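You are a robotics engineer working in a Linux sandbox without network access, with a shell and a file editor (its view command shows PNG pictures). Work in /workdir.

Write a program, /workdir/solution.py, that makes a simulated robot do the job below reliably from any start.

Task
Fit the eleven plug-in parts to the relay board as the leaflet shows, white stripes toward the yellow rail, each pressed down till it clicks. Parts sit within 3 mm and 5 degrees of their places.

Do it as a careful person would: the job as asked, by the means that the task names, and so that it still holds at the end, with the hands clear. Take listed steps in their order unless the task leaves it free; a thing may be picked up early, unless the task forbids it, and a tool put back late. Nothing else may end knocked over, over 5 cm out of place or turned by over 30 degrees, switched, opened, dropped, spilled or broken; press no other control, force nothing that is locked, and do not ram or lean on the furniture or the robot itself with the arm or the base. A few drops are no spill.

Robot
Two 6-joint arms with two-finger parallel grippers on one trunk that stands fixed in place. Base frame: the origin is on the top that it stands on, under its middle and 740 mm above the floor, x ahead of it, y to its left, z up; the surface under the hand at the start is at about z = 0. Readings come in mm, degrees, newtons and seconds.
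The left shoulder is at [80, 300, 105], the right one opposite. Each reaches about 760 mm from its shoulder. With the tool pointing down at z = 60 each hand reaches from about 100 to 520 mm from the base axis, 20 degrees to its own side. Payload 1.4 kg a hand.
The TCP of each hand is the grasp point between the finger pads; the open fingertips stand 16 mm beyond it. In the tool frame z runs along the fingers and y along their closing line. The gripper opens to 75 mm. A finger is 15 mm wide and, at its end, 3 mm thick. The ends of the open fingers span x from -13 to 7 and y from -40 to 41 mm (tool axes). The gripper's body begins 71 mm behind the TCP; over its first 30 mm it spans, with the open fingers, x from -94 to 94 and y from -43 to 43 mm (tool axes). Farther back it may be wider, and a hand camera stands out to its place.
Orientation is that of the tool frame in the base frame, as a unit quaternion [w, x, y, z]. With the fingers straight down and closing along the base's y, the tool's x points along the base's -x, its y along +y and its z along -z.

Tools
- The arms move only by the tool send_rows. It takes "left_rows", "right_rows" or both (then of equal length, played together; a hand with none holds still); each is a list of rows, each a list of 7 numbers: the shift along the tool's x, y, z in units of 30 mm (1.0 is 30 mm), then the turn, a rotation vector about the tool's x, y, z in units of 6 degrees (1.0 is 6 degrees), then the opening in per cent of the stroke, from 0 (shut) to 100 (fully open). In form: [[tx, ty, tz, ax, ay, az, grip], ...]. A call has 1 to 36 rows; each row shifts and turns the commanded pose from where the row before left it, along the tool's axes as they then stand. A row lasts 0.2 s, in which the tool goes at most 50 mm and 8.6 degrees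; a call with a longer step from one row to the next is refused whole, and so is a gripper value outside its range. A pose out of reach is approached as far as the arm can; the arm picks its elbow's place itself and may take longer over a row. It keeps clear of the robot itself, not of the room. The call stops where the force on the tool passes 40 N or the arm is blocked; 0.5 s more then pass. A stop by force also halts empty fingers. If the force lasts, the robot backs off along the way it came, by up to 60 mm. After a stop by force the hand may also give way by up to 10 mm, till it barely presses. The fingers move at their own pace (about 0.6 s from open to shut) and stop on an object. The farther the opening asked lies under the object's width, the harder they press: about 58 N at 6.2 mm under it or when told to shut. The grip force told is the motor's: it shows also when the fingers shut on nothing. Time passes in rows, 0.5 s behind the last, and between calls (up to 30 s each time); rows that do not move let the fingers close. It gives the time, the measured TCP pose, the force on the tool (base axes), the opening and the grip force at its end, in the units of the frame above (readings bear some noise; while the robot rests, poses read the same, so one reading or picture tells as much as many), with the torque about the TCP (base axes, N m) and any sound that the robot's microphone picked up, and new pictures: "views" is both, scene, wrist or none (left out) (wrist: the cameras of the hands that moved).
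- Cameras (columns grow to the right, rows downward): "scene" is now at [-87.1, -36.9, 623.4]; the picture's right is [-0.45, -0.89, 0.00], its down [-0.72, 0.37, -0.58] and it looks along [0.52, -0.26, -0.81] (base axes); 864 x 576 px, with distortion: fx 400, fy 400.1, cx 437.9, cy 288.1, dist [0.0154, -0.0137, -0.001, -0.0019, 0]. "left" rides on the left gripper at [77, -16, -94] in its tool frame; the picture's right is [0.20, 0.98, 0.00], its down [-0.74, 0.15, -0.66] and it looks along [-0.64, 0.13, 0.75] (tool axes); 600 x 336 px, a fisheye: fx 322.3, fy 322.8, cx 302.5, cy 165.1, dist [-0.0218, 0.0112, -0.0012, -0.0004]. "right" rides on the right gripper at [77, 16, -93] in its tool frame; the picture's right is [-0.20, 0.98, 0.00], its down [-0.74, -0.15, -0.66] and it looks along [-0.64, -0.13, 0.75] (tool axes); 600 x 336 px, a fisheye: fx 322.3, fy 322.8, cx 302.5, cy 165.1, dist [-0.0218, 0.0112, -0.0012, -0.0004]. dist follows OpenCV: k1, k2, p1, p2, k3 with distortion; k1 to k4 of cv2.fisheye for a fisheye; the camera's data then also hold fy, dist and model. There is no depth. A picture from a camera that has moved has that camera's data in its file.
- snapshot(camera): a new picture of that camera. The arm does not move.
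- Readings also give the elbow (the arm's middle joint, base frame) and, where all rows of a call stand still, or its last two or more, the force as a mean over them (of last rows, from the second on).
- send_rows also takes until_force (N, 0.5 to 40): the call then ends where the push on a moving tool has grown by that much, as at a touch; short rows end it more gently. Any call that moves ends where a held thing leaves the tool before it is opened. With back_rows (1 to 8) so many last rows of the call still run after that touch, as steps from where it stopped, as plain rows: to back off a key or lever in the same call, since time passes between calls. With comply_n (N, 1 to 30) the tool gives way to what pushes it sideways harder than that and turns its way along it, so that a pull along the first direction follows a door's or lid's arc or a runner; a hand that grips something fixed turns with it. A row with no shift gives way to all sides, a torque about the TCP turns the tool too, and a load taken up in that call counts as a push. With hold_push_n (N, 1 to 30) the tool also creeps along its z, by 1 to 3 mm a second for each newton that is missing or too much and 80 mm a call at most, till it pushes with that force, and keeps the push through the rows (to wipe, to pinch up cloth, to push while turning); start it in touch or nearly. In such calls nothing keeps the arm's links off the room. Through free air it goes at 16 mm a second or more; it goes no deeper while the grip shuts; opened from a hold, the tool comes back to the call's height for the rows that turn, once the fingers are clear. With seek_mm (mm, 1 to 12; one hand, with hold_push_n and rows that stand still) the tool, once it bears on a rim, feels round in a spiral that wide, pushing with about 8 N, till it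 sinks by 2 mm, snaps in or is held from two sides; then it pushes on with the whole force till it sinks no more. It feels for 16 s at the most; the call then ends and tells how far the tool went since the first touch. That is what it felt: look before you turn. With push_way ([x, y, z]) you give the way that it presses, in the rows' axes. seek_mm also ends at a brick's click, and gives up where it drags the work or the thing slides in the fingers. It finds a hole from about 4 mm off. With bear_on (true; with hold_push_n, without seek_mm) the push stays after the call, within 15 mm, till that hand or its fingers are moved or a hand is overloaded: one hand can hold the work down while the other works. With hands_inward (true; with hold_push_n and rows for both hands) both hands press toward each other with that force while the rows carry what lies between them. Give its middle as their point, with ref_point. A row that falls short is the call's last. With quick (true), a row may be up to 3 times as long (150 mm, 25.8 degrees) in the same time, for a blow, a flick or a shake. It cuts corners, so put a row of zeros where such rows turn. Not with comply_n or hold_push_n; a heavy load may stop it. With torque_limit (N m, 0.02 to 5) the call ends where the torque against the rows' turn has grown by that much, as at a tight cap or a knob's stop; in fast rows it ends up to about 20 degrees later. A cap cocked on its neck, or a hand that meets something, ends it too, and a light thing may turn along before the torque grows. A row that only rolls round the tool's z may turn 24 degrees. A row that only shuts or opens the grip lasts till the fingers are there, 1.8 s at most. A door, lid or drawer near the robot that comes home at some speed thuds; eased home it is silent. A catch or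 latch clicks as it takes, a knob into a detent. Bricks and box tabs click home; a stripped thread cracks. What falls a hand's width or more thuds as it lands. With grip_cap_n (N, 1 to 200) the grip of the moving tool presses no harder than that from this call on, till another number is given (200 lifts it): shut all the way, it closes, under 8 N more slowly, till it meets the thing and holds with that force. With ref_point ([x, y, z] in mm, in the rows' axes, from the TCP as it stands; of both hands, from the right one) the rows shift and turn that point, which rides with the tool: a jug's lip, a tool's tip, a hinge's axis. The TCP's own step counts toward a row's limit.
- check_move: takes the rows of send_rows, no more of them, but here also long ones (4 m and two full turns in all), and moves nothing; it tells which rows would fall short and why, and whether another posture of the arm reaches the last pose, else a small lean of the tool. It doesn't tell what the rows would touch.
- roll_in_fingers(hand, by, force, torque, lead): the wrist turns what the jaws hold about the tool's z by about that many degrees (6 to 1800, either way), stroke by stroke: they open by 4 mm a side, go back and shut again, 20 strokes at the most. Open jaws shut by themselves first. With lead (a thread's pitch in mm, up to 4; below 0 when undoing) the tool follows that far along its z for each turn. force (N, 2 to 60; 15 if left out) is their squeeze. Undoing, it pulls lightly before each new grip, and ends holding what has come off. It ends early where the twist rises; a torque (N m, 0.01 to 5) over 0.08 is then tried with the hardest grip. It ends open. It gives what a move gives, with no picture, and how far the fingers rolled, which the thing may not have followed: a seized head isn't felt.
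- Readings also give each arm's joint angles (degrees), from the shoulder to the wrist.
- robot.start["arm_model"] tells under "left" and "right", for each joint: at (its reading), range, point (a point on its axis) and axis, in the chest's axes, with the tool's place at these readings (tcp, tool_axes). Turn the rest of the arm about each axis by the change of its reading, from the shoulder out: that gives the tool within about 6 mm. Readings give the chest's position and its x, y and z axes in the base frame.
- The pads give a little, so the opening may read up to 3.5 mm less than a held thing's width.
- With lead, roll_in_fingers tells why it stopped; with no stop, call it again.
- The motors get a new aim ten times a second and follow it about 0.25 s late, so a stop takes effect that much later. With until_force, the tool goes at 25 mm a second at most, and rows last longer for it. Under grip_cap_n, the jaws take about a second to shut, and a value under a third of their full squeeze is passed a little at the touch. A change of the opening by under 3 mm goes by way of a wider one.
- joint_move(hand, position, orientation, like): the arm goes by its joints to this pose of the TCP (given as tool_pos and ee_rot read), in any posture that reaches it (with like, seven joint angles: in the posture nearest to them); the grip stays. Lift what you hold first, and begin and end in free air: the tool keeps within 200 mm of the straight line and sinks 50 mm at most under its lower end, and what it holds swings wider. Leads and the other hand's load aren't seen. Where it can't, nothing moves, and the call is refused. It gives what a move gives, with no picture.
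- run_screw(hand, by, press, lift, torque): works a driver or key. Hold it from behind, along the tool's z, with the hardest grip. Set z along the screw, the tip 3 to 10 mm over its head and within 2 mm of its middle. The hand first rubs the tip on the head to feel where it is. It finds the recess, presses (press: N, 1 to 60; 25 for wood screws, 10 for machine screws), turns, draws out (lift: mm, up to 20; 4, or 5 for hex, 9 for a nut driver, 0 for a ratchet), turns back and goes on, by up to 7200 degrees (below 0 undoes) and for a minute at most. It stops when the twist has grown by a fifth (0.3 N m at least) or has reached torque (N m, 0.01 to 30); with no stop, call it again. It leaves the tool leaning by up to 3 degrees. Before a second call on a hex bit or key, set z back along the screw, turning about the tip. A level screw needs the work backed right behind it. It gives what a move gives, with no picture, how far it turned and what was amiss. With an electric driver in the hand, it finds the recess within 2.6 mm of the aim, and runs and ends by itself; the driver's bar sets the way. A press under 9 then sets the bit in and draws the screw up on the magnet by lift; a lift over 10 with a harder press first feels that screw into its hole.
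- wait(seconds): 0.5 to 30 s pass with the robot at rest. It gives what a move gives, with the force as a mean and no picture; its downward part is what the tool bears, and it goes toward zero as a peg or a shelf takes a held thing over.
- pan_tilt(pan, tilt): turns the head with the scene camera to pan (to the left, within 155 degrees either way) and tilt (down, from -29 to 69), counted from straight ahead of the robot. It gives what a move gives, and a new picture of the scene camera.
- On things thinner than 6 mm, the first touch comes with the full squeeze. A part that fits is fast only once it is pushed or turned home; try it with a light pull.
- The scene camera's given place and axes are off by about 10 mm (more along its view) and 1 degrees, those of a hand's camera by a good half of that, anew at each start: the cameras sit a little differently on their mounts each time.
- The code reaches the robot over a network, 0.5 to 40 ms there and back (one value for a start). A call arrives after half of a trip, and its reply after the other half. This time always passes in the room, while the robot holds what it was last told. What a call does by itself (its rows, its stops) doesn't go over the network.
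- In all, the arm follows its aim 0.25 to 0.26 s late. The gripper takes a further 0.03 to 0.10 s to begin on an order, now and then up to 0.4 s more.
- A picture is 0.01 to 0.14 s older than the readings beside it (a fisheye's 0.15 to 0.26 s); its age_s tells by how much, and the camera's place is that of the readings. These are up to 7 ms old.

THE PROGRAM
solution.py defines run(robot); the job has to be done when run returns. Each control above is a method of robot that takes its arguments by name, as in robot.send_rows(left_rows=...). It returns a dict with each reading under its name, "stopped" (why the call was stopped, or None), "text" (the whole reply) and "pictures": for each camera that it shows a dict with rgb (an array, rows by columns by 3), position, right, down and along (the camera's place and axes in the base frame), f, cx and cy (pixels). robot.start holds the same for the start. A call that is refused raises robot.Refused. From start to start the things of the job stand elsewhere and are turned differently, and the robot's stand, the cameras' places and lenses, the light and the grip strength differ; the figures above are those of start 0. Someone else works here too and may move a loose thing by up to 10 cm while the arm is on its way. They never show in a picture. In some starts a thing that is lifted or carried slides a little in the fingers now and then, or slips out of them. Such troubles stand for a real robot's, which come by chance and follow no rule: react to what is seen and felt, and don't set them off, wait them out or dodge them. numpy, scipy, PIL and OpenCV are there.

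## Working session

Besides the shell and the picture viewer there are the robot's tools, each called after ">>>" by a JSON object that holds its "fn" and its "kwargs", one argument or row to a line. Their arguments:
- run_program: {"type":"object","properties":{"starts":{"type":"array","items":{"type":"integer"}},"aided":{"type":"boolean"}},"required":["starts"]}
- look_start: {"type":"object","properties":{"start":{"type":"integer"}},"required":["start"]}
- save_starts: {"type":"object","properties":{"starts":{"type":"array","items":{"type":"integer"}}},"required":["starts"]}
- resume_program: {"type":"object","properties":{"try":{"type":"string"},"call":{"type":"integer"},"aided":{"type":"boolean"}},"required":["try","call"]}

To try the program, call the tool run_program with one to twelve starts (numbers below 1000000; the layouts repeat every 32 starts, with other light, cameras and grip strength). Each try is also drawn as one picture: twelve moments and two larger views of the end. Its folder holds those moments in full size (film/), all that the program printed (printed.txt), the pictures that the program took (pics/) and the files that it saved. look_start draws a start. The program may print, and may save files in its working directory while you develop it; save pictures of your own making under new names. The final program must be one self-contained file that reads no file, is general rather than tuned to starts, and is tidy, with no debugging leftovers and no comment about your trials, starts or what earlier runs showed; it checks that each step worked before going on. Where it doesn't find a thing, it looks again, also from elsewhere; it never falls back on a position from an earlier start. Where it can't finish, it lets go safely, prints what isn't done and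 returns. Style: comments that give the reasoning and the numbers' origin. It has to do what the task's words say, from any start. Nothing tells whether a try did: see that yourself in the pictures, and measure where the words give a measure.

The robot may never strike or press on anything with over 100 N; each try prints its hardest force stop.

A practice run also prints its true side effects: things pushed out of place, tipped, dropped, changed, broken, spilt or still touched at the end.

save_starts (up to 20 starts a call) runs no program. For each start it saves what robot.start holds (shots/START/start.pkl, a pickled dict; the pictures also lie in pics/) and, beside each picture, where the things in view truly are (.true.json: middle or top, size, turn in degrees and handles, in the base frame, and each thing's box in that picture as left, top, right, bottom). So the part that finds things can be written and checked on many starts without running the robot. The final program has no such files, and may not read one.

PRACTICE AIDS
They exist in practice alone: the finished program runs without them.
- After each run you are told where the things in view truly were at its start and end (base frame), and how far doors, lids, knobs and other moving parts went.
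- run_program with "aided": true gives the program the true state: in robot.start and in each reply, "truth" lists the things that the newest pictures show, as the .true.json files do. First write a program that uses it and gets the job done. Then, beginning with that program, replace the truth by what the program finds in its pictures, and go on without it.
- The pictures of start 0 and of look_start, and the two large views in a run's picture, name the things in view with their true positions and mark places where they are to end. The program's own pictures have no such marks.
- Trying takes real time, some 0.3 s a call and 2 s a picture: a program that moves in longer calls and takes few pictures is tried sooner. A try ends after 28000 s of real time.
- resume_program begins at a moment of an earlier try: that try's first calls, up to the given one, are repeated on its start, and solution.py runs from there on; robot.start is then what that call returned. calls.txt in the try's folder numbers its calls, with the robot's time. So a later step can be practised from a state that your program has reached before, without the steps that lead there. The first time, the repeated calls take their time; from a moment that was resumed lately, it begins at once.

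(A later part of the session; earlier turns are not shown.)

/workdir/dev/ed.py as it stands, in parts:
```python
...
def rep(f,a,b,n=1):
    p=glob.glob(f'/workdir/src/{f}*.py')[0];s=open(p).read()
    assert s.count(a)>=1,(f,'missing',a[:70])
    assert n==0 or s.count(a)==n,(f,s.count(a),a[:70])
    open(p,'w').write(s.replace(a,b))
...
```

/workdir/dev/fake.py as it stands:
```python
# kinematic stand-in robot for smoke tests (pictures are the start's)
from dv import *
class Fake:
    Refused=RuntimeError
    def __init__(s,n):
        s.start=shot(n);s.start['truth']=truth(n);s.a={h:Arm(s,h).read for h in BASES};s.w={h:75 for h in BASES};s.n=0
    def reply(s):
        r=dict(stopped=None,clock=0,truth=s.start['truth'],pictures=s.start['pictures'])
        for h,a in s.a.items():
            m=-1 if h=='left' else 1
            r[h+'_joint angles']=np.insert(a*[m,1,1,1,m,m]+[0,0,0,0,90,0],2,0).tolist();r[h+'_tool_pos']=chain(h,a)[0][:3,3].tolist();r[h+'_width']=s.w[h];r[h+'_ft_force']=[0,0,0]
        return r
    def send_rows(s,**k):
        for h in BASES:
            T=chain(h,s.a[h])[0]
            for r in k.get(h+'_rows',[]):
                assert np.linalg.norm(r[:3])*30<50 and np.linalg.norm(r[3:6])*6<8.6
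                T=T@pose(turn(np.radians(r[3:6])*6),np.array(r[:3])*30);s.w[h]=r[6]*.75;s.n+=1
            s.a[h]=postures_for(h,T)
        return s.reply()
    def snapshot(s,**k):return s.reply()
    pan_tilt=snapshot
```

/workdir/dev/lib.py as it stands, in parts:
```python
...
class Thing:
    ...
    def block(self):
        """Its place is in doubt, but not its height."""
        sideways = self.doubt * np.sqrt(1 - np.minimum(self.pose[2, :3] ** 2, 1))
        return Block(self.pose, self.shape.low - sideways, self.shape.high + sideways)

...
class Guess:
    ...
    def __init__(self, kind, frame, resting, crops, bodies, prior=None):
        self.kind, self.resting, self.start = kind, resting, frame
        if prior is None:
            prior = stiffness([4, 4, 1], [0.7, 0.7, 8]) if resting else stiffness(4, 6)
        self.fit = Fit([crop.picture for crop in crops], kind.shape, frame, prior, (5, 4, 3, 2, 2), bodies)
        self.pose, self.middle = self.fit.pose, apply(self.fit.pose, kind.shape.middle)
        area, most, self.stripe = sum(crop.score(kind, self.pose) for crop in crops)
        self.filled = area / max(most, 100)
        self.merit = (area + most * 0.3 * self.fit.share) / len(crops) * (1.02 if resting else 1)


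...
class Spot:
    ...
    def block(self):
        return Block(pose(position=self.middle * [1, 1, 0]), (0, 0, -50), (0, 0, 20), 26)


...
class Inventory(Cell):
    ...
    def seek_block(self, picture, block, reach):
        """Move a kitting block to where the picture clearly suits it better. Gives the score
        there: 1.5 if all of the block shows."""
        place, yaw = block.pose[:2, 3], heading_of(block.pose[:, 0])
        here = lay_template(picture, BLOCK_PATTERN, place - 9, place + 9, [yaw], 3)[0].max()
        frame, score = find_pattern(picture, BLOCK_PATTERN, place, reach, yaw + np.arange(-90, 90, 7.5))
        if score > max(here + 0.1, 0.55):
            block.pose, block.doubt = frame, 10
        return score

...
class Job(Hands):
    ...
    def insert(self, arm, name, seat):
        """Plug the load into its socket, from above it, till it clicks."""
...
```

```bash
cd /workdir; cat src/72_rough* src/74_plan* src/78_hands*
```

```text
# ---------------------------------------------------------------- parts that lie awkwardly

FINE_ATTITUDES = np.array([attitude(*angles) for angles in itertools.product(
    np.arange(-45, 83, 7.5), range(-45, 46, 15), range(-110, 111, 10))])


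def grid_in(low, high, step):
    ticks = [np.linspace(a, b, int(np.ceil((b - a) / step)) + 1) for a, b in zip(low, high)]
    return np.array(list(itertools.product(*ticks)))


def rough_grasps(room, part):
    """Grasps that are only good for fetching a part: on any two opposite faces, and up to 35
    degrees askew. Gives (cost, tool pose, room that the part needs between the fingers)."""
    arm, shape, kind = room.arm, part.shape, part.kind
    body = np.vstack([points for material, points in shape.solids if material == kind.colour])
    bulk = grid_in(shape.low, shape.high, 3)
    bulk = np.vstack([bulk[shape.distance(bulk) < 0.5], shape.hull])
    steps = np.array(list(itertools.product(np.arange(-14, 14.1, 2), [0], np.arange(-16, 13, 1.5))))
    tools, widths, costs = [], [], []
    for axes in about_z(heading_of(part.middle - arm.base)) @ FINE_ATTITUDES:
        closing = np.abs(axes[:, 1] @ part.pose[:3, :3])
        across = closing.argmax()
        tool = pose(axes, part.middle - FINGERTIP * axes[:, 2])
        if closing[across] < 0.81 or arm.spare(arm.postures_for(shifted(tool, -14 * axes[:, 2]))) < 0:
            continue
        to_tool, covered = inverse(tool) @ part.pose, []
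        for end in (shape.low, shape.high):
            low, high = np.where(np.arange(3) == across, end, [body.min(0) + 1, body.max(0) - 1])
            x, _, z = np.moveaxis(apply(to_tool, grid_in(low, high, 2)) - steps[:, None], -1, 0)
            covered.append(4 * ((np.abs(x + 0.6) < 6) & (z < FINGERTIP - 1.5) & (z > -10)).sum(1))
        area = np.minimum(*covered)
        x, y, z = np.moveaxis(apply(to_tool, bulk) - steps[area > 18, None], -1, 0)
        passed = (z < FINGERTIP + 1) & (x < 8) & (x > -9 - 0.85 * np.maximum(14 - z, 0))
        near, far = np.where(passed, y, 99).min(1), np.where(passed, y, -99).max(1)
        places = steps[area > 18] + np.outer((near + far) / 2, [0, 1, 0])
        tools += [shifted(tool, axes @ place) for place in places]
        widths += list(2 * np.ceil((far - near) / 2))
        costs += list(16 / np.sqrt(area[area > 18]) + 12 * (1 - closing[across]) + (across == 2))
    if not tools:
        return []
    tools, widths, costs = np.array(tools), np.array(widths), np.array(costs)
    tips = np.array([carried(tools, np.array([(x, 0, FINGERTIP)]))[:, 0, 2] for x in (-6.6, 5.4)]).min(0)
    keep = np.flatnonzero((tips - np.abs(tools[:, 2, 1]) * (widths / 2 + 4) > 0.5) & (widths < STROKE - 8)
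                          & (arm.spare(arm.postures_for(tools)) > 3))
    keep = np.random.default_rng(0).permutation(keep)[:15000]
    costs = costs[keep] + hold_costs(room, tools[keep], widths[keep], 1.5)
    return [(costs[i], tools[keep[i]], widths[keep[i]]) for i in np.argsort(costs)[:300] if costs[i] < np.inf]


def drag_shifts(room, part):
    """Shifts along the bench that a part has room for, the most useful first: away from what
    stands around it, and to between 230 and 600 mm from the arm's base."""
    outline = shape_spheres(part.shape, shifted(part.pose, 1.5 * UP))[:, :3]
    blocks = [block for block in room.blocks[:-1] if block.distance(part.middle * [1, 1, 0] + outline[:, 2].min() * UP)
              > 1.6 or block.distance(part.middle) < 0]
    found = []
    for heading, length in itertools.product(range(0, 360, 15), (30, 45, 65)):
        shift = length * about_z(heading)[:, 0]
        free = gaps(blocks, outline + np.linspace(0, 1, 8)[:, None, None] * shift, 0, 20).min(1)
        reach = np.linalg.norm((part.middle + shift - room.arm.base)[:2])
        if free[1:].min() > min(free[0], 2) - 0.2:
            found.append((free[-1] - 0.6 * max(reach - 600, 230 - reach, 0) - 0.05 * length, heading, length, shift))
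    return [entry[-1] for entry in sorted(found, reverse=True)]


def drag_touches(room, part, shift):
    """Tool poses in which the shut fingertips bear on a part's top and can make the shift."""
    arm, eye = room.arm, part.middle + 900 * UP
    rays = unit(part.middle + grid_in((-24, -24, 0), (24, 24, 0), 2) - eye)
    depth, body, _, normal = cast([part.body], eye, rays)
    points = eye + rays * depth[:, None]
    on_top = (body == 0) & (normal[:, 2] > 0.7)
    on_top &= points[:, 2] > points[on_top, 2].max(initial=0) - (4 if part.resting else 12)
    inset = cv2.distanceTransform(on_top.reshape(25, 25).astype(np.uint8), cv2.DIST_L2, 3).ravel() * 2
    points, inset = points[inset > 3], inset[inset > 3]
    # Pressed behind its middle, a part is less ready to tip; but the tips must stay on it.
    offsets = (points - part.middle) @ about_z(heading_of(shift))
    merit = np.minimum(inset, 6) - 0.1 * np.abs(offsets[:, 0] + 5) - 0.5 * np.abs(offsets[:, 1])
    points, merit = points[merit > merit.max(initial=-99) - 5], merit[merit > merit.max(initial=-99) - 5]
    axes = about_z(heading_of(part.middle - arm.base)) @ FINE_ATTITUDES
    axes = axes[(axes[:, 2, 0] < 0.15 - 0.9 * axes[:, 2, 2]) & (axes[:, 2, 0] > -0.9)]
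    corners = axes @ np.array([(x, y, FINGERTIP - 1) for x in (-6.6, 5.4) for y in (-2.9, 2.9)]).T
    weights = np.exp(-corners[:, 2:] / 0.7)
    tools = np.tile(np.eye(4), (len(points), len(axes), 1, 1))
    tools[..., :3, :3] = axes
    tools[..., :3, 3] = points[:, None] - (corners * weights).sum(2) / weights.sum(2)
    costs = np.repeat(-0.3 * merit, len(axes))
    tools = tools.reshape(-1, 4, 4)
    keep = np.flatnonzero(arm.spare(arm.postures_for(tools)) > 3)
    keep = np.random.default_rng(0).permutation(keep)[:4000]
    tools, costs = tools[keep], costs[keep]
    # The hand follows the part down if that gives way.
    for move in (0 * UP, shift / 2 - 3 * UP, shift - 5 * UP):
        costs = costs + hold_costs(room, pose(position=move) @ tools, 0.0, 0, steepest=0.1) / 3
    return [tools[i] for i in np.argsort(costs)[:40] if costs[i] < np.inf]

# ------------------------------------------------------------------- planning a part's way

class Plan:
    """The cheapest way of a part into its seat, if need be by way of bare places on the bench,
    where it is set down to be taken anew or by the other hand."""

    REGRASP = 3.0       # what one more setting down costs, next to the costs of `hold_costs`
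    PLAY = 3.0          # the least room between an open finger and the part

    def __init__(self, cell, kind, seats, without=()):
        self.cell, self.kind, self.seats, self.grasps = cell, kind, seats, grasps_on(kind)
        self.rooms = {arm: cell.room(arm, without, alone=True) for arm in cell.arms.values()}
        self.seating = {arm: np.where(self.grasps.seating, self.holding(arm, seats).min(0), np.inf)
                        for arm in self.rooms}

    def holding(self, arm, frames):
        """Costs of holding the part in each of these poses (rows) by each grasp (columns)."""
        return hold_costs(self.rooms[arm], frames[:, None] @ self.grasps.frames, self.grasps.widths, self.PLAY)

    def stops(self):
        """Poses in which the part can be set down, the cost of going on from each, and for each
        arm the cost of bringing it there, and on, by each grasp."""
        kind, frames, risks = self.kind, [], []
        # A fuse cannot stand on its blades, and a part on its top gains nothing.
        ways = [way for way in kind.lying[:5] if kind.striped or abs(way[2, 0]) < 0.1 and way[2, 2] < 0.5]
        for place, way, heading in itertools.product(self.cell.bare_places(), ways, range(0, 360, 15)):
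            axes = about_z(heading) @ way
            middle, lowest = axes @ kind.shape.middle, (kind.shape.hull @ axes[2]).min()
            frames.append(pose(axes, place - (*middle[:2], lowest)))
            risks.append(self.REGRASP + (way[2, 2] < 0.5))
        frames = np.array(frames).reshape(-1, 4, 4)
        holds = {arm: self.holding(arm, frames) for arm in self.rooms}
        onward = self.seating
        for _ in range(3):
            values = risks + np.min([(holds[arm] + self.grasps.costs + onward[arm]).min(1) for arm in holds], 0)
            onward = {arm: np.minimum(self.seating[arm], (holds[arm] + values[:, None]).min(0, initial=np.inf))
                      for arm in holds}
        return frames, values, onward

    def picks(self, part, penalty):
        """The arms and grasps to take the part with, and their costs, cheapest first."""
        here = {arm: self.holding(arm, part.pose[None])[0] + self.grasps.costs + penalty(arm) for arm in self.rooms}
        costs = {arm: here[arm] + self.seating[arm] for arm in here}
        # A way by a bare place costs 7 or so at the least; it need not be planned if it cannot win.
        if min(cost.min() for cost in costs.values()) > 7:
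            costs = {arm: here[arm] + self.stops[2][arm] for arm in here}
        return sorted(((cost[index], arm, index) for arm, cost in costs.items()
                       for index in np.flatnonzero(cost < np.inf)), key=lambda entry: entry[0])

    def destinations(self, arm, load, may_seat=True):
        """Where a part, held as it is, can go: (is a seat, pose), the best first."""
        def costs(frames):
            return hold_costs(self.rooms[arm], frames @ inverse(load.in_tool), load.width, self.PLAY - 1)

        seating = costs(self.seats) if may_seat else np.full(len(self.seats), np.inf)
        for index in np.argsort(seating):
            if seating[index] < 6:
                yield True, self.seats[index]
        frames, values, _ = self.stops
        staging = costs(frames) + np.minimum(values, 100)
        for index in np.argsort(staging)[:20]:
            if staging[index] < np.inf:
                yield False, frames[index]

# ------------------------------------------------------------------------ handling parts

def in_axes(frame, information):
    """An information matrix that is given in a frame's axes, in those of the base."""
    axes = np.kron(np.eye(2), frame[:3, :3])
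    return axes @ information @ axes.T


class Hands(Inventory):
    """Takes parts up and sets them down. Each step is aimed from a picture taken just before."""

    def approach(self, arm, target):
        """A slow straight move that ends at a touch. Gives how far it stayed short, in mm. The
        joints' friction alone can stop it once, so only a try that gains nothing is a touch."""
        way = unit((target - arm.tool)[:3, 3])
        for _ in range(4):
            before = arm.tool
            arm.slide(target, 10, rest=1, until_force=13)
            short, gained = (target - arm.tool)[:3, 3] @ way, (arm.tool - before)[:3, 3] @ way
            if short < 1.2:
                return 0.0
            if gained < 0.7 and (arm.reply["stopped"] or arm.force @ way < -5):
                break
        arm.ease()
        return short

    def leave(self, arm, without=()):
        """Draw the hand out from between things."""
        room = self.room(arm, without)
        for distance in (40, 20):
            end = way_out(room, arm.tool, arm.width, arm.load, distance)
            if end is not None:
                return arm.slide(end, 14, rest=1)
        return arm.slide(shifted(arm.tool, -30 * arm.tool[:3, 2]), 10, rest=1)

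    def recheck(self, picture, part):
        """Fit a part anew in a close picture. If it is not as it was, it becomes a spot again."""
        bodies = self.bodies([part])
        crop = Crop(picture, part.middle, part.kind.colour, bodies)
        moved = crop.likeliest(part.kind, part.pose, grid_in((-12, -12, 0), (12, 12, 0), 2), UP, (-6, 0, 6), part.middle)
        guess = max((Guess(part.kind, start, part.resting, [crop], bodies, part.prior(2.5, 3, 1.2, 0.7))
                     for start in (part.pose, moved)), key=lambda guess: guess.filled + 1.5 * guess.fit.share)
        if guess.fit.share < 0.3 or guess.filled + 1.5 * guess.fit.share < 1.2:
            self.lose(part)
            self.notice(picture)
            raise Setback(f"the {part.kind.name} is not where it was")
        self.notice(picture, sure=part)
        return guess.pose

    def lose(self, part, shift=0.0):
        """The part has to be looked at again before anything more is done with it."""
        if part in self.parts:
            self.parts.remove(part)
        self.spots.append(Spot(part.kind.colour, part.middle + shift, 500))

    def reach_for(self, arm, part, tool, opening):
        """Bring the fingers to a pose at a part, aimed anew from 40 mm away. Gives the part's
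        pose in the tool frame."""
        hover = way_out(self.room(arm, [part], alone=True), tool, opening)
        if hover is None:
            raise Setback("no straight way to the part")
        self.go(arm, arm.postures_for(hover), opening)
        way, grasp = hover[:3, 3] - tool[:3, 3], inverse(part.pose) @ tool
        seen = self.recheck(self.snap(arm), part)
        tool = within_reach(arm, seen @ grasp)
        arm.slide(within_reach(arm, shifted(tool, 0.7 * way)), rest=1)
        short = self.approach(arm, tool)
        if short > 4:
            self.leave(arm, [part])
            self.lose(part)
            raise Setback(f"the fingers met something {short:.0f} mm early")
        arm.settle(shifted(tool, (short and short + 0.7) * unit(way)), 1.2)
        return inverse(arm.tool) @ seen

    def pick(self, arm, part, grasp, width, rough=False):
        """Take a part by a grasp (the tool's pose in the part's frame) and lift it."""
        room, tool = self.room(arm, [part], alone=True), part.pose @ grasp
        # Open as wide as leaves the fingers as far from other things as from the part.
        plays = np.array([8, 6, 4.5, 3, 2, 1.5])
        free = [room.gaps(arm.postures_for(tool[None]), width + 2 * play)[0] for play in plays]
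        free = [gap[:-1].min() if gap[-1] > min(free[-1][-1], 1.5) - 0.3 else -1 for gap in free]
        opening = min(width + 2 * plays[np.argmax(np.minimum(free, plays))], STROKE)
        in_tool = self.reach_for(arm, part, tool, opening)
        arm.send([], opening=0, rest=1, grip_cap_n=25 if rough else 200)
        # The pads give by up to 3.5 mm.
        if not (arm.width > 4 if rough else width - 4.5 < arm.width < width + 2.5):
            felt = arm.width
            arm.send([], opening=opening, rest=1)
            self.leave(arm, [part])
            self.lose(part)
            raise Setback(f"the fingers closed to {felt:.1f} mm, not {width:.1f}")
        self.parts.remove(part)
        arm.load = Load(part.kind, in_tool if rough else squared_up(in_tool, grasp), arm.width + 1 if rough else width)
        self.leave(arm)
        self.check_grip(arm)

    def sight_load(self, picture, load):
        """Find how the part now sits in the fingers. It can slide between the pads and turn about
        their closing line, but hardly in other ways. False if it is not made out."""
        kind, tool = load.kind, picture.tool
        expected, pivot = tool @ load.in_tool, apply(tool, (0, 0, 8))
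        bodies = self.bodies()
        crop = Crop(picture, apply(expected, kind.shape.middle), kind.colour, bodies)
        slides = grid_in((-10, 0, -8), (10, 0, 12), 2) @ tool[:3, :3].T
        slid = crop.likeliest(kind, expected, slides, tool[:3, 1], range(-40, 41, 5), pivot)
        kept, moved = (Guess(kind, start, False, [crop], bodies, in_axes(tool, stiffness([s, 0.5, s], [1, 2 * s, 1])))
                       for start, s in ((expected, 1.0), (slid, 3)))
        # The farther it would have slid, the more clearly that has to show.
        due = 1.04 + 0.004 * angle_of(inverse(expected) @ moved.pose) + 0.01 * np.linalg.norm(moved.middle - kept.middle)
        guess = moved if moved.merit > due * kept.merit and moved.fit.share > kept.fit.share - 0.02 else kept
        load.in_tool = inverse(tool) @ guess.pose
        return guess.fit.share > 0.25 and guess.filled + guess.fit.share > 0.75

    def look_at_load(self, arm):
        """A picture in which the load has been found anew."""
        self.check_grip(arm)
        picture = self.snap(arm)
        if abs(arm.width - arm.load.width + 1) > 3.5 or not self.sight_load(picture, arm.load):
            raise Setback(f"the {arm.load.kind.name} sits amiss in the fingers")
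        return picture

    def set_down(self, arm, frame):
        """Set the load down in a pose, and see how it has come to rest."""
        load = arm.load
        hover = way_out(self.room(arm, alone=True), frame @ inverse(load.in_tool), load.width, load)
        if hover is None:
            raise Setback("no straight way down")
        self.go(arm, arm.postures_for(hover))
        picture = self.look_at_load(arm)
        self.notice(picture, [load.body(picture.tool)])
        tool = frame @ inverse(load.in_tool)
        if hold_costs(self.room(arm), shifted(tool, 1.5 * UP)[None], load.width, 1)[0] == np.inf:
            raise Setback("the part cannot be set down as it now sits")
        arm.slide(shifted(tool, 7 * UP), 14, rest=1)
        part = self.lower_and_release(arm, tool)
        flat = laid_flat(load.kind, part.pose, self.ground)
        if flat is not None:
            part.pose, part.resting = flat, True
        part.pose = self.recheck(self.snap(arm), part)

    def lower_and_release(self, arm, tool):
        """Lower the load till it bears on the bench, and let go of it."""
        load = arm.load
        self.approach(arm, shifted(tool, -6 * UP))
        self.check_grip(arm)
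        part = Thing(load.kind, load.kind.shape, arm.tool @ load.in_tool, False, 1.5)
        arm.load = None
        arm.send([], opening=load.width + 12, rest=1)
        self.leave(arm)
        self.parts.append(part)
        return part

    def put_aside(self, arm):
        """Set the load down on a bare place just as it hangs in the fingers."""
        load, room = arm.load, self.room(arm, alone=True)
        # The fingers may also be brought nearer to upright, by turning about their closing line.
        axes = np.array([about_z(heading) @ turn(share * rotvec_of(turn_between(arm.tool[:3, 2], -UP))) @ arm.tool[:3, :3]
                         for share in (0, 0.3, 0.6, 1) for heading in range(0, 360, 15)])
        lowest = np.vstack([load.spheres, finger_spheres(load.width + 12)])
        heights = -(axes[:, 2] @ lowest[:, :3].T - lowest[:, 3]).min(1)
        tools = np.array([[pose(rotation, place + (height + 0.5) * UP) for rotation, height in zip(axes, heights)]
                          for place in self.bare_places()]).reshape(-1, len(axes), 4, 4)
        costs = hold_costs(room, tools, load.width, 6) + np.repeat([0, 3, 5, 6], 24)
        costs += np.linalg.norm(tools[..., :3, 3] - self.fitter.base, axis=-1) / 200
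        for index in np.argsort(costs.ravel())[:30]:
            tool = tools.reshape(-1, 4, 4)[index]
            hover = way_out(room, tool, load.width, load) if costs.flat[index] < np.inf else None
            if hover is not None and self.can_go(arm, arm.postures_for(hover)):
                self.go(arm, arm.postures_for(hover))
                return self.lose(self.lower_and_release(arm, tool))
        raise Setback("no place to put the part")

    def drag(self, arm, part, tool, shift):
        """Draw a part along the bench: the fingertips grip better on it than it does on the bench."""
        raised = shifted(tool, 3 * UP)
        self.reach_for(arm, part, raised, 0.0)
        start, tip = shifted(arm.tool, -3 * UP), (0, 0, FINGERTIP)
        shares = np.r_[0, 0, 0, np.linspace(0, 1, int(np.linalg.norm(shift) / 3))]
        arm.bear([shifted(start, share * shift) for share in shares], [-4 * UP + 2 * unit(shift) * (share > 0) for share in shares], tip)
        gone = (arm.tool - start)[:3, 3] * [1, 1, 0]
        self.leave(arm, [part])
        self.lose(part, gone)


def within_reach(arm, tool):
    """The pose itself, or one up to 6 mm nearer to the arm's base if that is needed."""
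    inward = unit((arm.base - tool[:3, 3]) * [1, 1, 0])
    for distance in np.arange(0, 6.1, 0.5):
        if arm.spare(arm.postures_for(shifted(tool, distance * inward))) > 0.5:
            return shifted(tool, distance * inward)
    raise Setback("the part is out of reach")
```

```bash
cd /workdir; cat src/82_job* dev/rec.py dev/build.py dev/ed.py
```

```text
# ------------------------------------------------------------------------------- the job

class Job(Hands):
    """Fits the parts one by one, in the leaflet's order."""

    def __init__(self, robot):
        super().__init__(robot)
        # Grasps that were tried to no avail, by kind: the arm, and the tool's pose.
        self.failures = collections.defaultdict(list)

    def prepare(self):
        """Find the fixtures, calibrate the arm that has the board, and spot the parts."""
        pictures = self.robot.start["pictures"]
        picture = self.develop(pictures["scene"])
        for hand, arm in self.arms.items():
            self.sight_fingers(self.develop(pictures[hand], arm))
        for heading in (0, -35, 35, -70, 70, None):
            if self.find_fixtures(picture):
                break
            if heading is None:
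                raise Setback("the board or the leaflet is not to be seen")
            picture = self.overlook(400 * about_z(heading)[:, 0])
        self.look_round()
        self.make_ready(self.fitter)
        self.board.doubt = 1.0
        for block in self.look_round():
            self.look_down(self.fitter, block.middle)

    def make_ready(self, arm):
        if arm not in self.calibrated:
            self.calibrate(arm, 7 if arm is self.fitter else 5)
            self.calibrated.add(arm)

    # ---- finding

    def known(self, kind):
        """A part of this kind whose pose is known, after looking at the spots of its colour."""
        for _ in range(8):
            parts = [part for part in self.parts if part.kind is kind]
            spots = [spot for spot in self.spots if spot.colour == kind.colour]
            if parts or not spots:
                break
            self.examine(min(spots, key=lambda spot: np.linalg.norm(spot.middle - self.fitter.tool[:3, 3])))
        return parts[0] if parts else None

    def examine(self, spot):
        for arm in sorted(self.arms.values(), key=lambda arm: arm is not self.nearest_arm(spot.middle)):
            if np.linalg.norm(spot.middle - arm.base) < 800:
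                self.make_ready(arm)
                part = self.inspect(spot, arm)
                if part or not self.seen_unclearly:
                    return part
        self.forget_spots(spot.colour, spot.middle)
        return None

    def find(self, kind):
        """A part of this kind. Failing that, look round with the head, and then with the hands at
        all that the head cannot see to be bare bench."""
        part = self.known(kind)
        if not part:
            self.look_round()
            part = self.known(kind)
        hidden = BENCH_GRID[self.on_bench(BENCH_GRID) & ~self.clear_now]
        while not part and len(hidden) > 12:
            crowd = [len(near) for near in KDTree(hidden).query_ball_point(hidden, 90)]
            point = hidden[np.argmax(crowd)]
            arm = self.nearest_arm(point)
            self.make_ready(arm)
            picture = self.look_down(arm, point)
            distances = np.linalg.norm(hidden - point, axis=1)
            looked_at = np.array([distance < 60 or distance < 130 and bool(picture and self.unhidden(picture, other + 12 * UP))
                                  for other, distance in zip(hidden, distances)])
            hidden, part = hidden[~looked_at], self.known(kind)
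        if not part:
            raise Missing(f"no {kind.name} is to be found")
        return part

    # ---- bringing a part to its socket

    def seats(self, name, kind):
        seat = self.board.pose @ seat_of(name, kind)[0]
        return np.array([seat] if kind.striped else [seat, seat @ pose(about_z(180))])

    def shunned(self, arm, kind, tools):
        """A cost for grasps that are like ones that have failed."""
        costs = np.zeros(len(tools))
        for hand, tool in self.failures[kind]:
            turned = np.abs(tools[:, :3, :3] - tool[:3, :3]).sum((1, 2))
            costs += (hand is arm) * 4 * np.exp(-turned / 1.5) * (np.linalg.norm(tools[:, :3, 3] - tool[:3, 3], axis=1) < 50)
        return costs

    def advance(self, name, part):
        """One step with a part: into its socket, or to where that is easier."""
        kind = part.kind
        for spot in [spot for spot in self.spots if np.linalg.norm(spot.middle - part.middle) < 75]:
            if spot in self.spots:
                self.examine(spot)
        if part not in self.parts:
            return
        plan = Plan(self, kind, self.seats(name, kind), [part])
        tools = part.pose @ plan.grasps.frames
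        picks = plan.picks(part, lambda arm: self.shunned(arm, kind, tools) + (arm is not self.fitter))
        for _, arm, index in picks[:25]:
            if self.can_reach(arm, plan.rooms[arm], tools[index], plan.grasps.widths[index] + 6):
                self.failures[kind].append((arm, tools[index]))
                self.pick(arm, part, plan.grasps.frames[index], plan.grasps.widths[index])
                return self.deliver(arm, name, plan, plan.grasps.seating[index])
        return self.shift_roughly(part, plan.rooms)

    def can_reach(self, arm, room, tool, opening):
        hover = way_out(room, tool, opening)
        if hover is not None and self.can_go(arm, arm.postures_for(hover), opening):
            self.make_ready(arm)
            return True
        return False

    def shift_roughly(self, part, rooms):
        """Fetch or drag a part that no proper grasp can take where it lies."""
        kind, options = part.kind, []
        for arm, room in rooms.items():
            found = rough_grasps(room, part)
            shunned = self.shunned(arm, kind, np.array([tool for _, tool, _ in found]).reshape(-1, 4, 4))
            options += [(cost + extra, arm, tool, width, None) for (cost, tool, width), extra in zip(found, shunned)]
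            for rank, shift in enumerate(drag_shifts(room, part)[:12:3]):
                tools = np.array(drag_touches(room, part, shift)).reshape(-1, 4, 4)
                costs = 5 + rank / 2 + np.arange(len(tools)) / 40 + self.shunned(arm, kind, tools)
                options += [(cost, arm, tool, 0.0, shift) for cost, tool in zip(costs, tools)]
        for _, arm, tool, width, shift in sorted(options, key=lambda option: option[0])[:150]:
            if self.can_reach(arm, rooms[arm], tool, width and width + 3):
                self.failures[kind].append((arm, tool))
                if shift is not None:
                    return self.drag(arm, part, tool, shift)
                self.pick(arm, part, inverse(part.pose) @ tool, width, rough=True)
                return self.put_aside(arm)
        self.lose(part)
        raise Setback(f"no way to get at the {kind.name}")

    def deliver(self, arm, name, plan, may_seat):
        load = arm.load
        self.look_at_load(arm)
        for is_seat, frame in plan.destinations(arm, load, may_seat):
            tool = frame @ inverse(load.in_tool)
            hover = shifted(tool, 32 * UP) if is_seat else way_out(plan.rooms[arm], tool, load.width, load)
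            if hover is not None and self.can_go(arm, arm.postures_for(hover)):
                if not is_seat:
                    return self.set_down(arm, frame)
                self.go(arm, arm.postures_for(hover))
                return self.insert(arm, name, inverse(self.board.pose) @ frame)
        raise Setback(f"the {load.kind.name} cannot go anywhere as it is held")

    # ---- plugging in

    def aim(self, arm, seat):
        """The tool's pose when the load is home, from one picture of both load and socket."""
        picture = self.look_at_load(arm)
        others = [*self.bodies([self.board]), arm.load.body(picture.tool)]
        fit = Fit([picture], BOARD, self.board.pose, stiffness(2.5, 0.8), (8, 5, 3, 2, 2), others,
                  pivot=apply(self.board.pose, seat[:3, 3]))
        target = (fit.pose if fit.share > 0.3 else self.board.pose) @ seat @ inverse(arm.load.in_tool)
        if hold_costs(self.room(arm), shifted(target, 2 * UP)[None], arm.load.width, 0.5)[0] == np.inf:
            raise Setback(f"the {arm.load.kind.name} cannot be seated as it now sits")
        return target

    def insert(self, arm, name, seat):
        """Plug the load into its socket, from above it, till it clicks."""
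        load = arm.load
        arm.slide(shifted(self.aim(arm, seat), 19 * UP), rest=1)
        for _ in range(3):
            target = self.aim(arm, seat)
            arm.slide(shifted(target, 16 * UP), rest=1)
            arm.settle(shifted(target, 13 * UP), 1.0)
            arm.slide(shifted(target, 9 * UP), 2, rest=1)
            if self.push_home(arm, target):
                break
            arm.slide(shifted(target, 20 * UP), 6, rest=1)
        else:
            self.leave(arm)
            raise Setback(f"the {load.kind.name} does not go into {name}")
        arm.load = None
        arm.send([], opening=load.width + 7, rest=1)
        self.leave(arm)
        self.fitted[name] = Thing(load.kind, load.kind.shape, self.board.pose @ seat, doubt=0.5)

    def push_home(self, arm, target):
        """Let the pins feel for their slots, then press harder and harder. True at the click."""
        pins, arm.sounds = arm.load.in_tool[:3, 3], ""
        start = shifted(target, 7 * UP)
        arm.bear([start], [-3 * UP], pins, rest=2)
        for sideways in (1.6, 2.4, 3.2):
            # Against the friction of pins and joints, 2.4 N move the part about 3 mm.
            angles = np.radians(np.arange(30, 361, 30))
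            circle = np.c_[sideways * np.cos(angles), sideways * np.sin(angles), np.full(12, -3)]
            arm.bear([start] * 13, [*circle, -3 * UP], pins)
            self.check_grip(arm)
            here = arm.tool
            for force in (7, 12, 17, 22, 27):
                if "snap" in arm.sounds:
                    break
                before = arm.tool[2, 3]
                arm.bear([shifted(here, (target[2, 3] + 1 - here[2, 3]) * UP)], [-force * UP], pins)
                # Pins that stand on the socket's floor are not forced.
                if force >= 12 and arm.tool[2, 3] > max(before - 1, target[2, 3] + 5):
                    break
            if "snap" in arm.sounds:
                return True
        return False

    # ---- the whole

    def tidy_hands(self):
        """After a setback, nothing stays in the fingers."""
        for arm in self.arms.values():
            for _ in range(3):
                if arm.load:
                    try:
                        self.check_grip(arm)
                        self.put_aside(arm)
                    except Setback as setback:
                        print(f"setback: {setback}")

    def fit(self, name, kind):
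        for _ in range(16):
            try:
                self.advance(name, self.find(kind))
            except Missing:
                raise
            except Setback as setback:
                print(f"setback at {name}: {setback}")
                self.tidy_hands()
            if name in self.fitted:
                self.failures[kind].clear()
                return
        raise Setback(f"the {kind.name} could not be fitted")

    def work(self):
        self.prepare()
        for step in STEPS:
            for name, kind in step.items():
                try:
                    self.fit(name, KINDS[kind])
                except Setback as setback:
                    print(f"{name} is not done: {setback}")
        for arm in self.arms.values():
            if not arm.parked:
                self.park(arm)


def run(robot):
    Job(robot).work()
# ---- dev harness
import pickle, time, traceback, builtins, os, io
np.set_printoptions(precision=1,suppress=True,linewidth=200)
def log(*a):
    with open('log.txt','a') as f: builtins.print(*a,file=f)
K57=np.array([1,1,1,57.3,57.3,57.3])
class Rec:
    def __init__(s,robot): s.r=robot;s.start=robot.start;s.Refused=robot.Refused;s.n=0;s.truth=robot.start.get('truth');s.clock=0;s.npic=0;s.verbose=False
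    def __getattr__(s,n):
        f=getattr(s.r,n)
        def g(**k):
            r=f(**k);s.n+=1;s.clock=r.get('clock',s.clock)
            with open('calls.pkl','ab') as fh:pickle.dump((s.n,n,k,{q:v for q,v in r.items() if q not in('pictures','truth')}),fh)
            if r.get('truth'):s.truth=r['truth']
            odd={q:v for q,v in r.items() if not q.startswith(('left','right','taken','stopped in','the right tool','the left tool','stops so','chest','head','clock','text','pictures','truth')) and v is not None}
            if odd and odd!={'heard':'snap'} and 'as much as was asked' not in str(odd):log('   !',s.n,{q:str(v)[15:95] if q=='stopped' else v for q,v in odd.items()})
            return r
        return g
_develop=Cell.develop
def develop(self,data,arm=None):
    p=_develop(self,data,arm);R=self.robot;R.npic+=1;p.no=R.npic;os.makedirs('p',exist_ok=True)
    d=dict(raw=p.raw,camera=p.camera,told=p.told,pose=p.pose,size=p.size,fisheye=p.fisheye,focal=p.focal,centre=p.centre,distortion=p.distortion,width=arm.width if arm else 0,
        tint=self.tints.get(p.camera),truth=R.truth,call=R.n,board=self.board and self.board.pose,by=[f.name for f in traceback.extract_stack()[-5:-1]],
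        things=[(t.kind if isinstance(t.kind,str) else t.kind.name,t.pose) for t in (*self.kitting,*self.parts,*self.fitted.values(),*[self.leaflet]*bool(self.leaflet))],**{k:getattr(p,k) for k in('read','causes','tool') if hasattr(p,k)})
    pickle.dump(d,open(f'p/{p.no}.pkl','wb'));return p
Cell.develop=develop
def note(p,*a):
    with open('notes.pkl','ab') as f:pickle.dump((p.no,p.pose,getattr(p,'tool',None),*a),f)
class Pk(pickle.Pickler):
    def persistent_id(s,o):
        if isinstance(o,Rec):return ('robot',)
        if isinstance(o,type) and globals().get(o.__name__) is o:return('g',o.__name__)
        if isinstance(o,Kind):return('kind',o.name)
        if isinstance(o,Shape):
            for n in('BOARD','LEAFLET','KITTING_BLOCK'):
                if globals()[n] is o:return('g',n)
            for k in KINDS.values():
                if k.shape is o:return('shape',k.name)
def checkpoint(cell,**extra):
    R=cell.robot;Pk(open(f'state{R.n}.pkl','wb')).dump((cell,extra))
def restore(robot,path):
    class U(pickle.Unpickler):
        def persistent_load(s,i):return robot if i[0]=='robot' else globals()[i[1]] if i[0]=='g' else KINDS[i[1]] if i[0]=='kind' else KINDS[i[1]].shape
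    return U(open('/workdir/runs/'+path,'rb')).load()
def wrap(cls,name,after):
    old=getattr(cls,name)
    def new(self,*a,**k):
        try:r=old(self,*a,**k)
        except Setback as e:log(' X',self.robot.n,self.robot.npic,name,e,*GS[-1:]);raise
        after(self,r,*a,**k);return r
    setattr(cls,name,new)
def near_truth(self,kind,p):
    ts=[t for t in self.robot.truth or [] if kind.name.split()[-1] in t['name'] and np.linalg.norm(p-t['centre'])<30]
    return min(ts,key=lambda t:np.linalg.norm(p-t['centre'])) if ts else None
FAM=[(335,-300,-90),(335,-200,-90),(449.1,-201.5,-45),(378.3,-201.5,-45),(378.3,-130.8,-45),(378.3,-272.2,-45)]
def gauge(self):
    f=min(FAM,key=lambda f:np.linalg.norm(self.board.pose[:2,3]-f[:2]));return self.board.pose@inverse(pose(about_z(f[2]),(*f[:2],0)))
def told(self,kind,T):
    T=inverse(gauge(self))@T;m=apply(T,kind.shape.middle);t=near_truth(self,kind,m)
    return f"{kind.name} {m} yaw {heading_of(T[:,0]):.0f} tilt {np.degrees(np.arccos(np.clip(T[2,2],-1,1))):.0f}"+(f" | true {t['name'][:9]} {t['centre']} {t['yaw']} {t['tilt']}" if t else '')
wrap(Cell,'calibrate',lambda s,r,a,n:log('calibrated',a.hand,r,'pic',s.robot.npic,np.round(s.survey.strains[-r:]),s.survey.stands[a.hand]*K57,a.errors[0]))
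wrap(Inventory,'inspect',lambda s,r,sp,*a:log('inspect',s.robot.npic,sp.colour,sp.middle,'->',r and told(s,r.kind,r.pose)))
wrap(Hands,'recheck',lambda s,r,p,part:(log('  recheck',p.no,twist_between(part.pose,r,part.middle)*K57,GS[-1],told(s,part.kind,r)),note(p,'part',part.kind.name,r)))
wrap(Hands,'approach',lambda s,r,a,t:r>0 and log('  approach',s.robot.n,'short %.1f'%r,(a.tool-t)[:3,3]))
wrap(Hands,'pick',lambda s,r,a,part,g,w,rough=False:log('  picked',s.robot.n,a.hand,'rough'*rough,'width %.1f of %.1f'%(a.width,w),apply(g,(0,0,16)),g[:3,2]))
wrap(Hands,'drag',lambda s,r,a,part,t,sh:log('  dragged',s.robot.n,a.hand,sh,t[:3,2],t[:3,0],a.read))
wrap(Hands,'put_aside',lambda s,r,a:log('  aside',s.robot.n,s.spots[-1].middle))
wrap(Hands,'set_down',lambda s,r,a,f:log('  set down',s.robot.n))
wrap(Inventory,'look_round',lambda s,r:log('look round',s.robot.npic,*['%s(%d,%d)'%(q.colour[:3],*q.middle[:2]) for q in s.spots],len(s.kitting),len(r)))
_ph=Job.push_home
def push_home(self,arm,target):
    tr=[];ob=Arm.bear
    def bear(a,T,F,*x,**k):
        r=ob(a,T,F,*x,**k);tr.append('%s%.0f:%.1f'%('o'*(len(F)>1),-F[-1][2],a.tool[2,3]-target[2,3])+('!' if 'snap' in a.reply.get('heard','') else ''));return r
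    Arm.bear=bear
    try:r=_ph(self,arm,target)
    finally:Arm.bear=ob
    log('  push',self.robot.n,arm.load.kind.name,r,*tr,'end',twist_between(target,arm.tool,(target@arm.load.in_tool)[:3,3])*K57,'F',arm.force,'z',target[:3,2]);return r
Job.push_home=push_home
_fit=Job.fit
def fit(self,name,kind):
    log('==',name,'call',self.robot.n,'pic',self.robot.npic,'t %.0f cpu %.0f'%(self.robot.clock,time.process_time()));checkpoint(self);_fit(self,name,kind)
Job.fit=fit
def print(*a):log('PRINT',*a)
_run=run
def run(robot):
    try:_run(Rec(robot))
    except Exception:log(traceback.format_exc());builtins.print('CRASH')
    log('== end cpu %.0f'%time.process_time())
_sl=Hands.sight_load
def sight_load(self,p,load):
    b=load.in_tool;r=_sl(self,p,load);log('  load',p.no,r,twist_between(b,load.in_tool,np.array([0,0,8.]))*K57,*GS[-2:]);note(p,'load',load.kind.name,p.tool@load.in_tool);return r
Hands.sight_load=sight_load
GS=[]
_Gi=Guess.__init__
def Gi(s,*a,**k):
    _Gi(s,*a,**k)
    if len(a)>5:GS.append('%.2f/%.2f/%.0f'%(s.filled,s.fit.share,s.merit))
Guess.__init__=Gi
import sys,glob
src=''.join(open(f).read() for f in sorted(glob.glob('/workdir/src/*.py')))
open('/workdir/dev/lib.py','w').write(src)
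if len(sys.argv)>1:
    open('/workdir/solution.py','w').write(src+''.join('\n\n'+open('/workdir/dev/'+f).read() for f in sys.argv[1:] if f!='final'))
import re,glob
def rep(f,a,b,n=1):
    p=glob.glob(f'/workdir/src/{f}*.py')[0];s=open(p).read()
    assert s.count(a)>=1,(f,'missing',a[:70])
    assert n==0 or s.count(a)==n,(f,s.count(a),a[:70])
    open(p,'w').write(s.replace(a,b))
def between(f,start,end,b):
    "replace from start up to (not including) end"
    p=glob.glob(f'/workdir/src/{f}*.py')[0];s=open(p).read()
    assert s.count(start)==1,(f,s.count(start),start)
    i=s.index(start);j=len(s) if end is None else s.index(end,i+len(start))
    open(p,'w').write(s[:i]+b+s[j:])
```

```bash
cd /workdir; export OMP_NUM_THREADS=1 OPENBLAS_NUM_THREADS=1; cat > tmp/e1.py <<'EOF'
import sys; sys.path.insert(0,'dev')
from ed import *
rep('64',"if score > max(here + 0.1, 0.55):","if score > max(here + (0.1 if block.doubt > 4 else 0.4), 0.55):")
rep('52',"self.filled = area / max(most, 100)","self.filled = min(area / max(most, 100), 1)")
EOF
python3 tmp/e1.py; python3 dev/build.py rec.py; rm -rf tmp/smoke; timeout 500 python3 dev/smoke.py 5 2>&1 | tail -20; cat dev/smoke.py; tail -20 tmp/smoke/log.txt
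```

```text
    if way is None or not arm.swing(way, opening=STROKE):
                          ~~~~~~~~~^^^^^^^^^^^^^^^^^^^^^
  File "/workdir/solution.py", line 833, in swing
    return self.send(self.through([self.posture, *stations]), **options)
           ~~~~~~~~~^^^^^^^^^^^^^^^^^^^^^^^^^^^^^^^^^^^^^^^^^^^^^^^^^^^^
  File "/workdir/solution.py", line 773, in send
    return self.play_rows([self.posture, *postures], rest, **options)
           ~~~~~~~~~~~~~~^^^^^^^^^^^^^^^^^^^^^^^^^^^^^^^^^^^^^^^^^^^^
  File "/workdir/solution.py", line 783, in play_rows
    self.take(self.robot.send_rows(**{self.hand + "_rows": rows[first:first + 36]}, **options))
              ~~~~~~~~~~~~~~~~~~~~^^^^^^^^^^^^^^^^^^^^^^^^^^^^^^^^^^^^^^^^^^^^^^^^^^^^^^^^^^^^
  File "/workdir/solution.py", line 2758, in g
    r=f(**k);s.n+=1;s.clock=r.get('clock',s.clock)
  File "/workdir/dev/fake.py", line 19, in send_rows
    s.a[h]=postures_for(h,T)
           ^^^^^^^^^^^^
NameError: name 'postures_for' is not defined

== end cpu 2

import sys,runpy;sys.path.insert(0,'/workdir/dev')
from fake import *
Fake.check_move=lambda s,**k:dict(text='')
r=Fake(int(sys.argv[1]));os.makedirs('tmp/smoke',exist_ok=True);os.chdir('tmp/smoke');open('log.txt','w')
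runpy.run_path('/workdir/solution.py')['run'](r);print(open('log.txt').read()[-3000:])
  File "/workdir/solution.py", line 1734, in park
    if way is None or not arm.swing(way, opening=STROKE):
                          ~~~~~~~~~^^^^^^^^^^^^^^^^^^^^^
  File "/workdir/solution.py", line 833, in swing
    return self.send(self.through([self.posture, *stations]), **options)
           ~~~~~~~~~^^^^^^^^^^^^^^^^^^^^^^^^^^^^^^^^^^^^^^^^^^^^^^^^^^^^
  File "/workdir/solution.py", line 773, in send
    return self.play_rows([self.posture, *postures], rest, **options)
           ~~~~~~~~~~~~~~^^^^^^^^^^^^^^^^^^^^^^^^^^^^^^^^^^^^^^^^^^^^
  File "/workdir/solution.py", line 783, in play_rows
    self.take(self.robot.send_rows(**{self.hand + "_rows": rows[first:first + 36]}, **options))
              ~~~~~~~~~~~~~~~~~~~~^^^^^^^^^^^^^^^^^^^^^^^^^^^^^^^^^^^^^^^^^^^^^^^^^^^^^^^^^^^^
  File "/workdir/solution.py", line 2758, in g
    r=f(**k);s.n+=1;s.clock=r.get('clock',s.clock)
  File "/workdir/dev/fake.py", line 19, in send_rows
    s.a[h]=postures_for(h,T)
           ^^^^^^^^^^^^
NameError: name 'postures_for' is not defined

== end cpu 2
```

```bash
cd /workdir; export OMP_NUM_THREADS=1 OPENBLAS_NUM_THREADS=1; sed -i 's/s.a\[h\]=postures_for(h,T)/s.a[h]=solve_chain(h,T)/' dev/fake.py; cat dev/fake.py; rm -rf tmp/smoke; timeout 500 python3 dev/smoke.py 5 2>&1 | tail -20
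```

```text
# kinematic stand-in robot for smoke tests (pictures are the start's)
from dv import *
class Fake:
    Refused=RuntimeError
    def __init__(s,n):
        s.start=shot(n);s.start['truth']=truth(n);s.a={h:Arm(s,h).read for h in BASES};s.w={h:75 for h in BASES};s.n=0
    def reply(s):
        r=dict(stopped=None,clock=0,truth=s.start['truth'],pictures=s.start['pictures'])
        for h,a in s.a.items():
            m=-1 if h=='left' else 1
            r[h+'_joint angles']=np.insert(a*[m,1,1,1,m,m]+[0,0,0,0,90,0],2,0).tolist();r[h+'_tool_pos']=chain(h,a)[0][:3,3].tolist();r[h+'_width']=s.w[h];r[h+'_ft_force']=[0,0,0]
        return r
    def send_rows(s,**k):
        for h in BASES:
            T=chain(h,s.a[h])[0]
            for r in k.get(h+'_rows',[]):
                assert np.linalg.norm(r[:3])*30<50 and np.linalg.norm(r[3:6])*6<8.6
                T=T@pose(turn(np.radians(r[3:6])*6),np.array(r[:3])*30);s.w[h]=r[6]*.75;s.n+=1
            s.a[h]=solve_chain(h,T)
        return s.reply()
    def snapshot(s,**k):return s.reply()
    pan_tilt=snapshot
```

```bash
cd /workdir; head -30 tmp/smoke/log.txt; wc tmp/smoke/log.txt; grep -c Traceback tmp/smoke/log.txt
```

```text
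look round 6 blu(249,-535) blu(366,240) ora(523,148) red(424,193) pur(566,-490) bla(197,21) ora(195,191) gre(487,-370) gre(475,-26) 2 1
calibrated right 0 pic 17 [0. 0. 0. 0. 0. 0.] [ 9.5 -8.8 -2.   0.3  0.5 -0.1] [0. 0. 0. 0. 0. 0.]
look round 20 blu(249,-535) blu(366,240) ora(523,148) red(424,193) pur(566,-490) bla(197,21) ora(195,191) gre(487,-370) gre(475,-26) 2 1
== BZ1 call 34 pic 21 t 0 cpu 14
inspect 24 black [197.1  21.6  12. ] -> None
look round 27 gre(308,-579) gre(281,-505) blu(249,-535) blu(366,240) ora(523,148) red(424,193) pur(566,-490) bla(197,21) ora(195,191) gre(487,-370) gre(475,-26) 2 1
inspect 30 black [197.1  21.6  12. ] -> None
calibrated left 0 pic 44 [0. 0. 0. 0. 0. 0. 0. 0. 0. 0.] [ 9.5 -8.8 -2.   0.2  0.5 -0.1] [0. 0. 0. 0. 0. 0.]
PRINT BZ1 is not done: no buzzer is to be found
== U1 call 196 pic 88 t 0 cpu 77
look round 91 gre(241,-532) red(730,355) gre(455,-777) gre(157,-426) gre(195,-403) gre(390,-628) ora(343,-802) blu(330,-738) yel(73,-635) gre(-21,-769) red(336,395) blu(249,-535) blu(366,240) ora(523,148) red(424,193) pur(566,-490) bla(197,21) ora(195,191) gre(487,-370) gre(475,-26) 3 1
inspect 93 purple [ 566.6 -490.6   12. ] -> None
PRINT U1 is not done: no processor module is to be found
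== F1 call 334 pic 145 t 0 cpu 128
inspect 151 red [285.1 214.8  12. ] -> None
inspect 153 red [285.1 214.8  12. ] -> None
inspect 155 red [729.9 355.   12. ] -> None
look round 158 gre(250,-534) gre(390,-629) blu(331,-738) yel(73,-635) gre(-21,-769) gre(308,-526) ora(600,360) blu(249,-535) blu(366,240) ora(523,148) red(424,193) pur(566,-490) bla(197,21) ora(195,191) gre(487,-370) gre(475,-26) 4 2
inspect 164 red [424.4 193.2  12. ] -> None
inspect 166 red [424.4 193.2  12. ] -> None
inspect 174 red [445.7 -26.4  12. ] -> None
inspect 201 red [295.3 331.   12. ] -> None
inspect 203 red [295.3 331.   12. ] -> None
inspect 206 red [730.4 355.3  12. ] -> None
inspect 221 red [248.3  69.   12. ] -> None
inspect 229 red [336.7 395.3  12. ] -> None
inspect 229 red [336.7 395.3  12. ] -> None
inspect 240 red [282.4 224.7  12. ] -> None
inspect 242 red [282.4 224.7  12. ] -> None
inspect 254 red [354.  297.5  12. ] -> None
 130 1362 7267 tmp/smoke/log.txt
0
```

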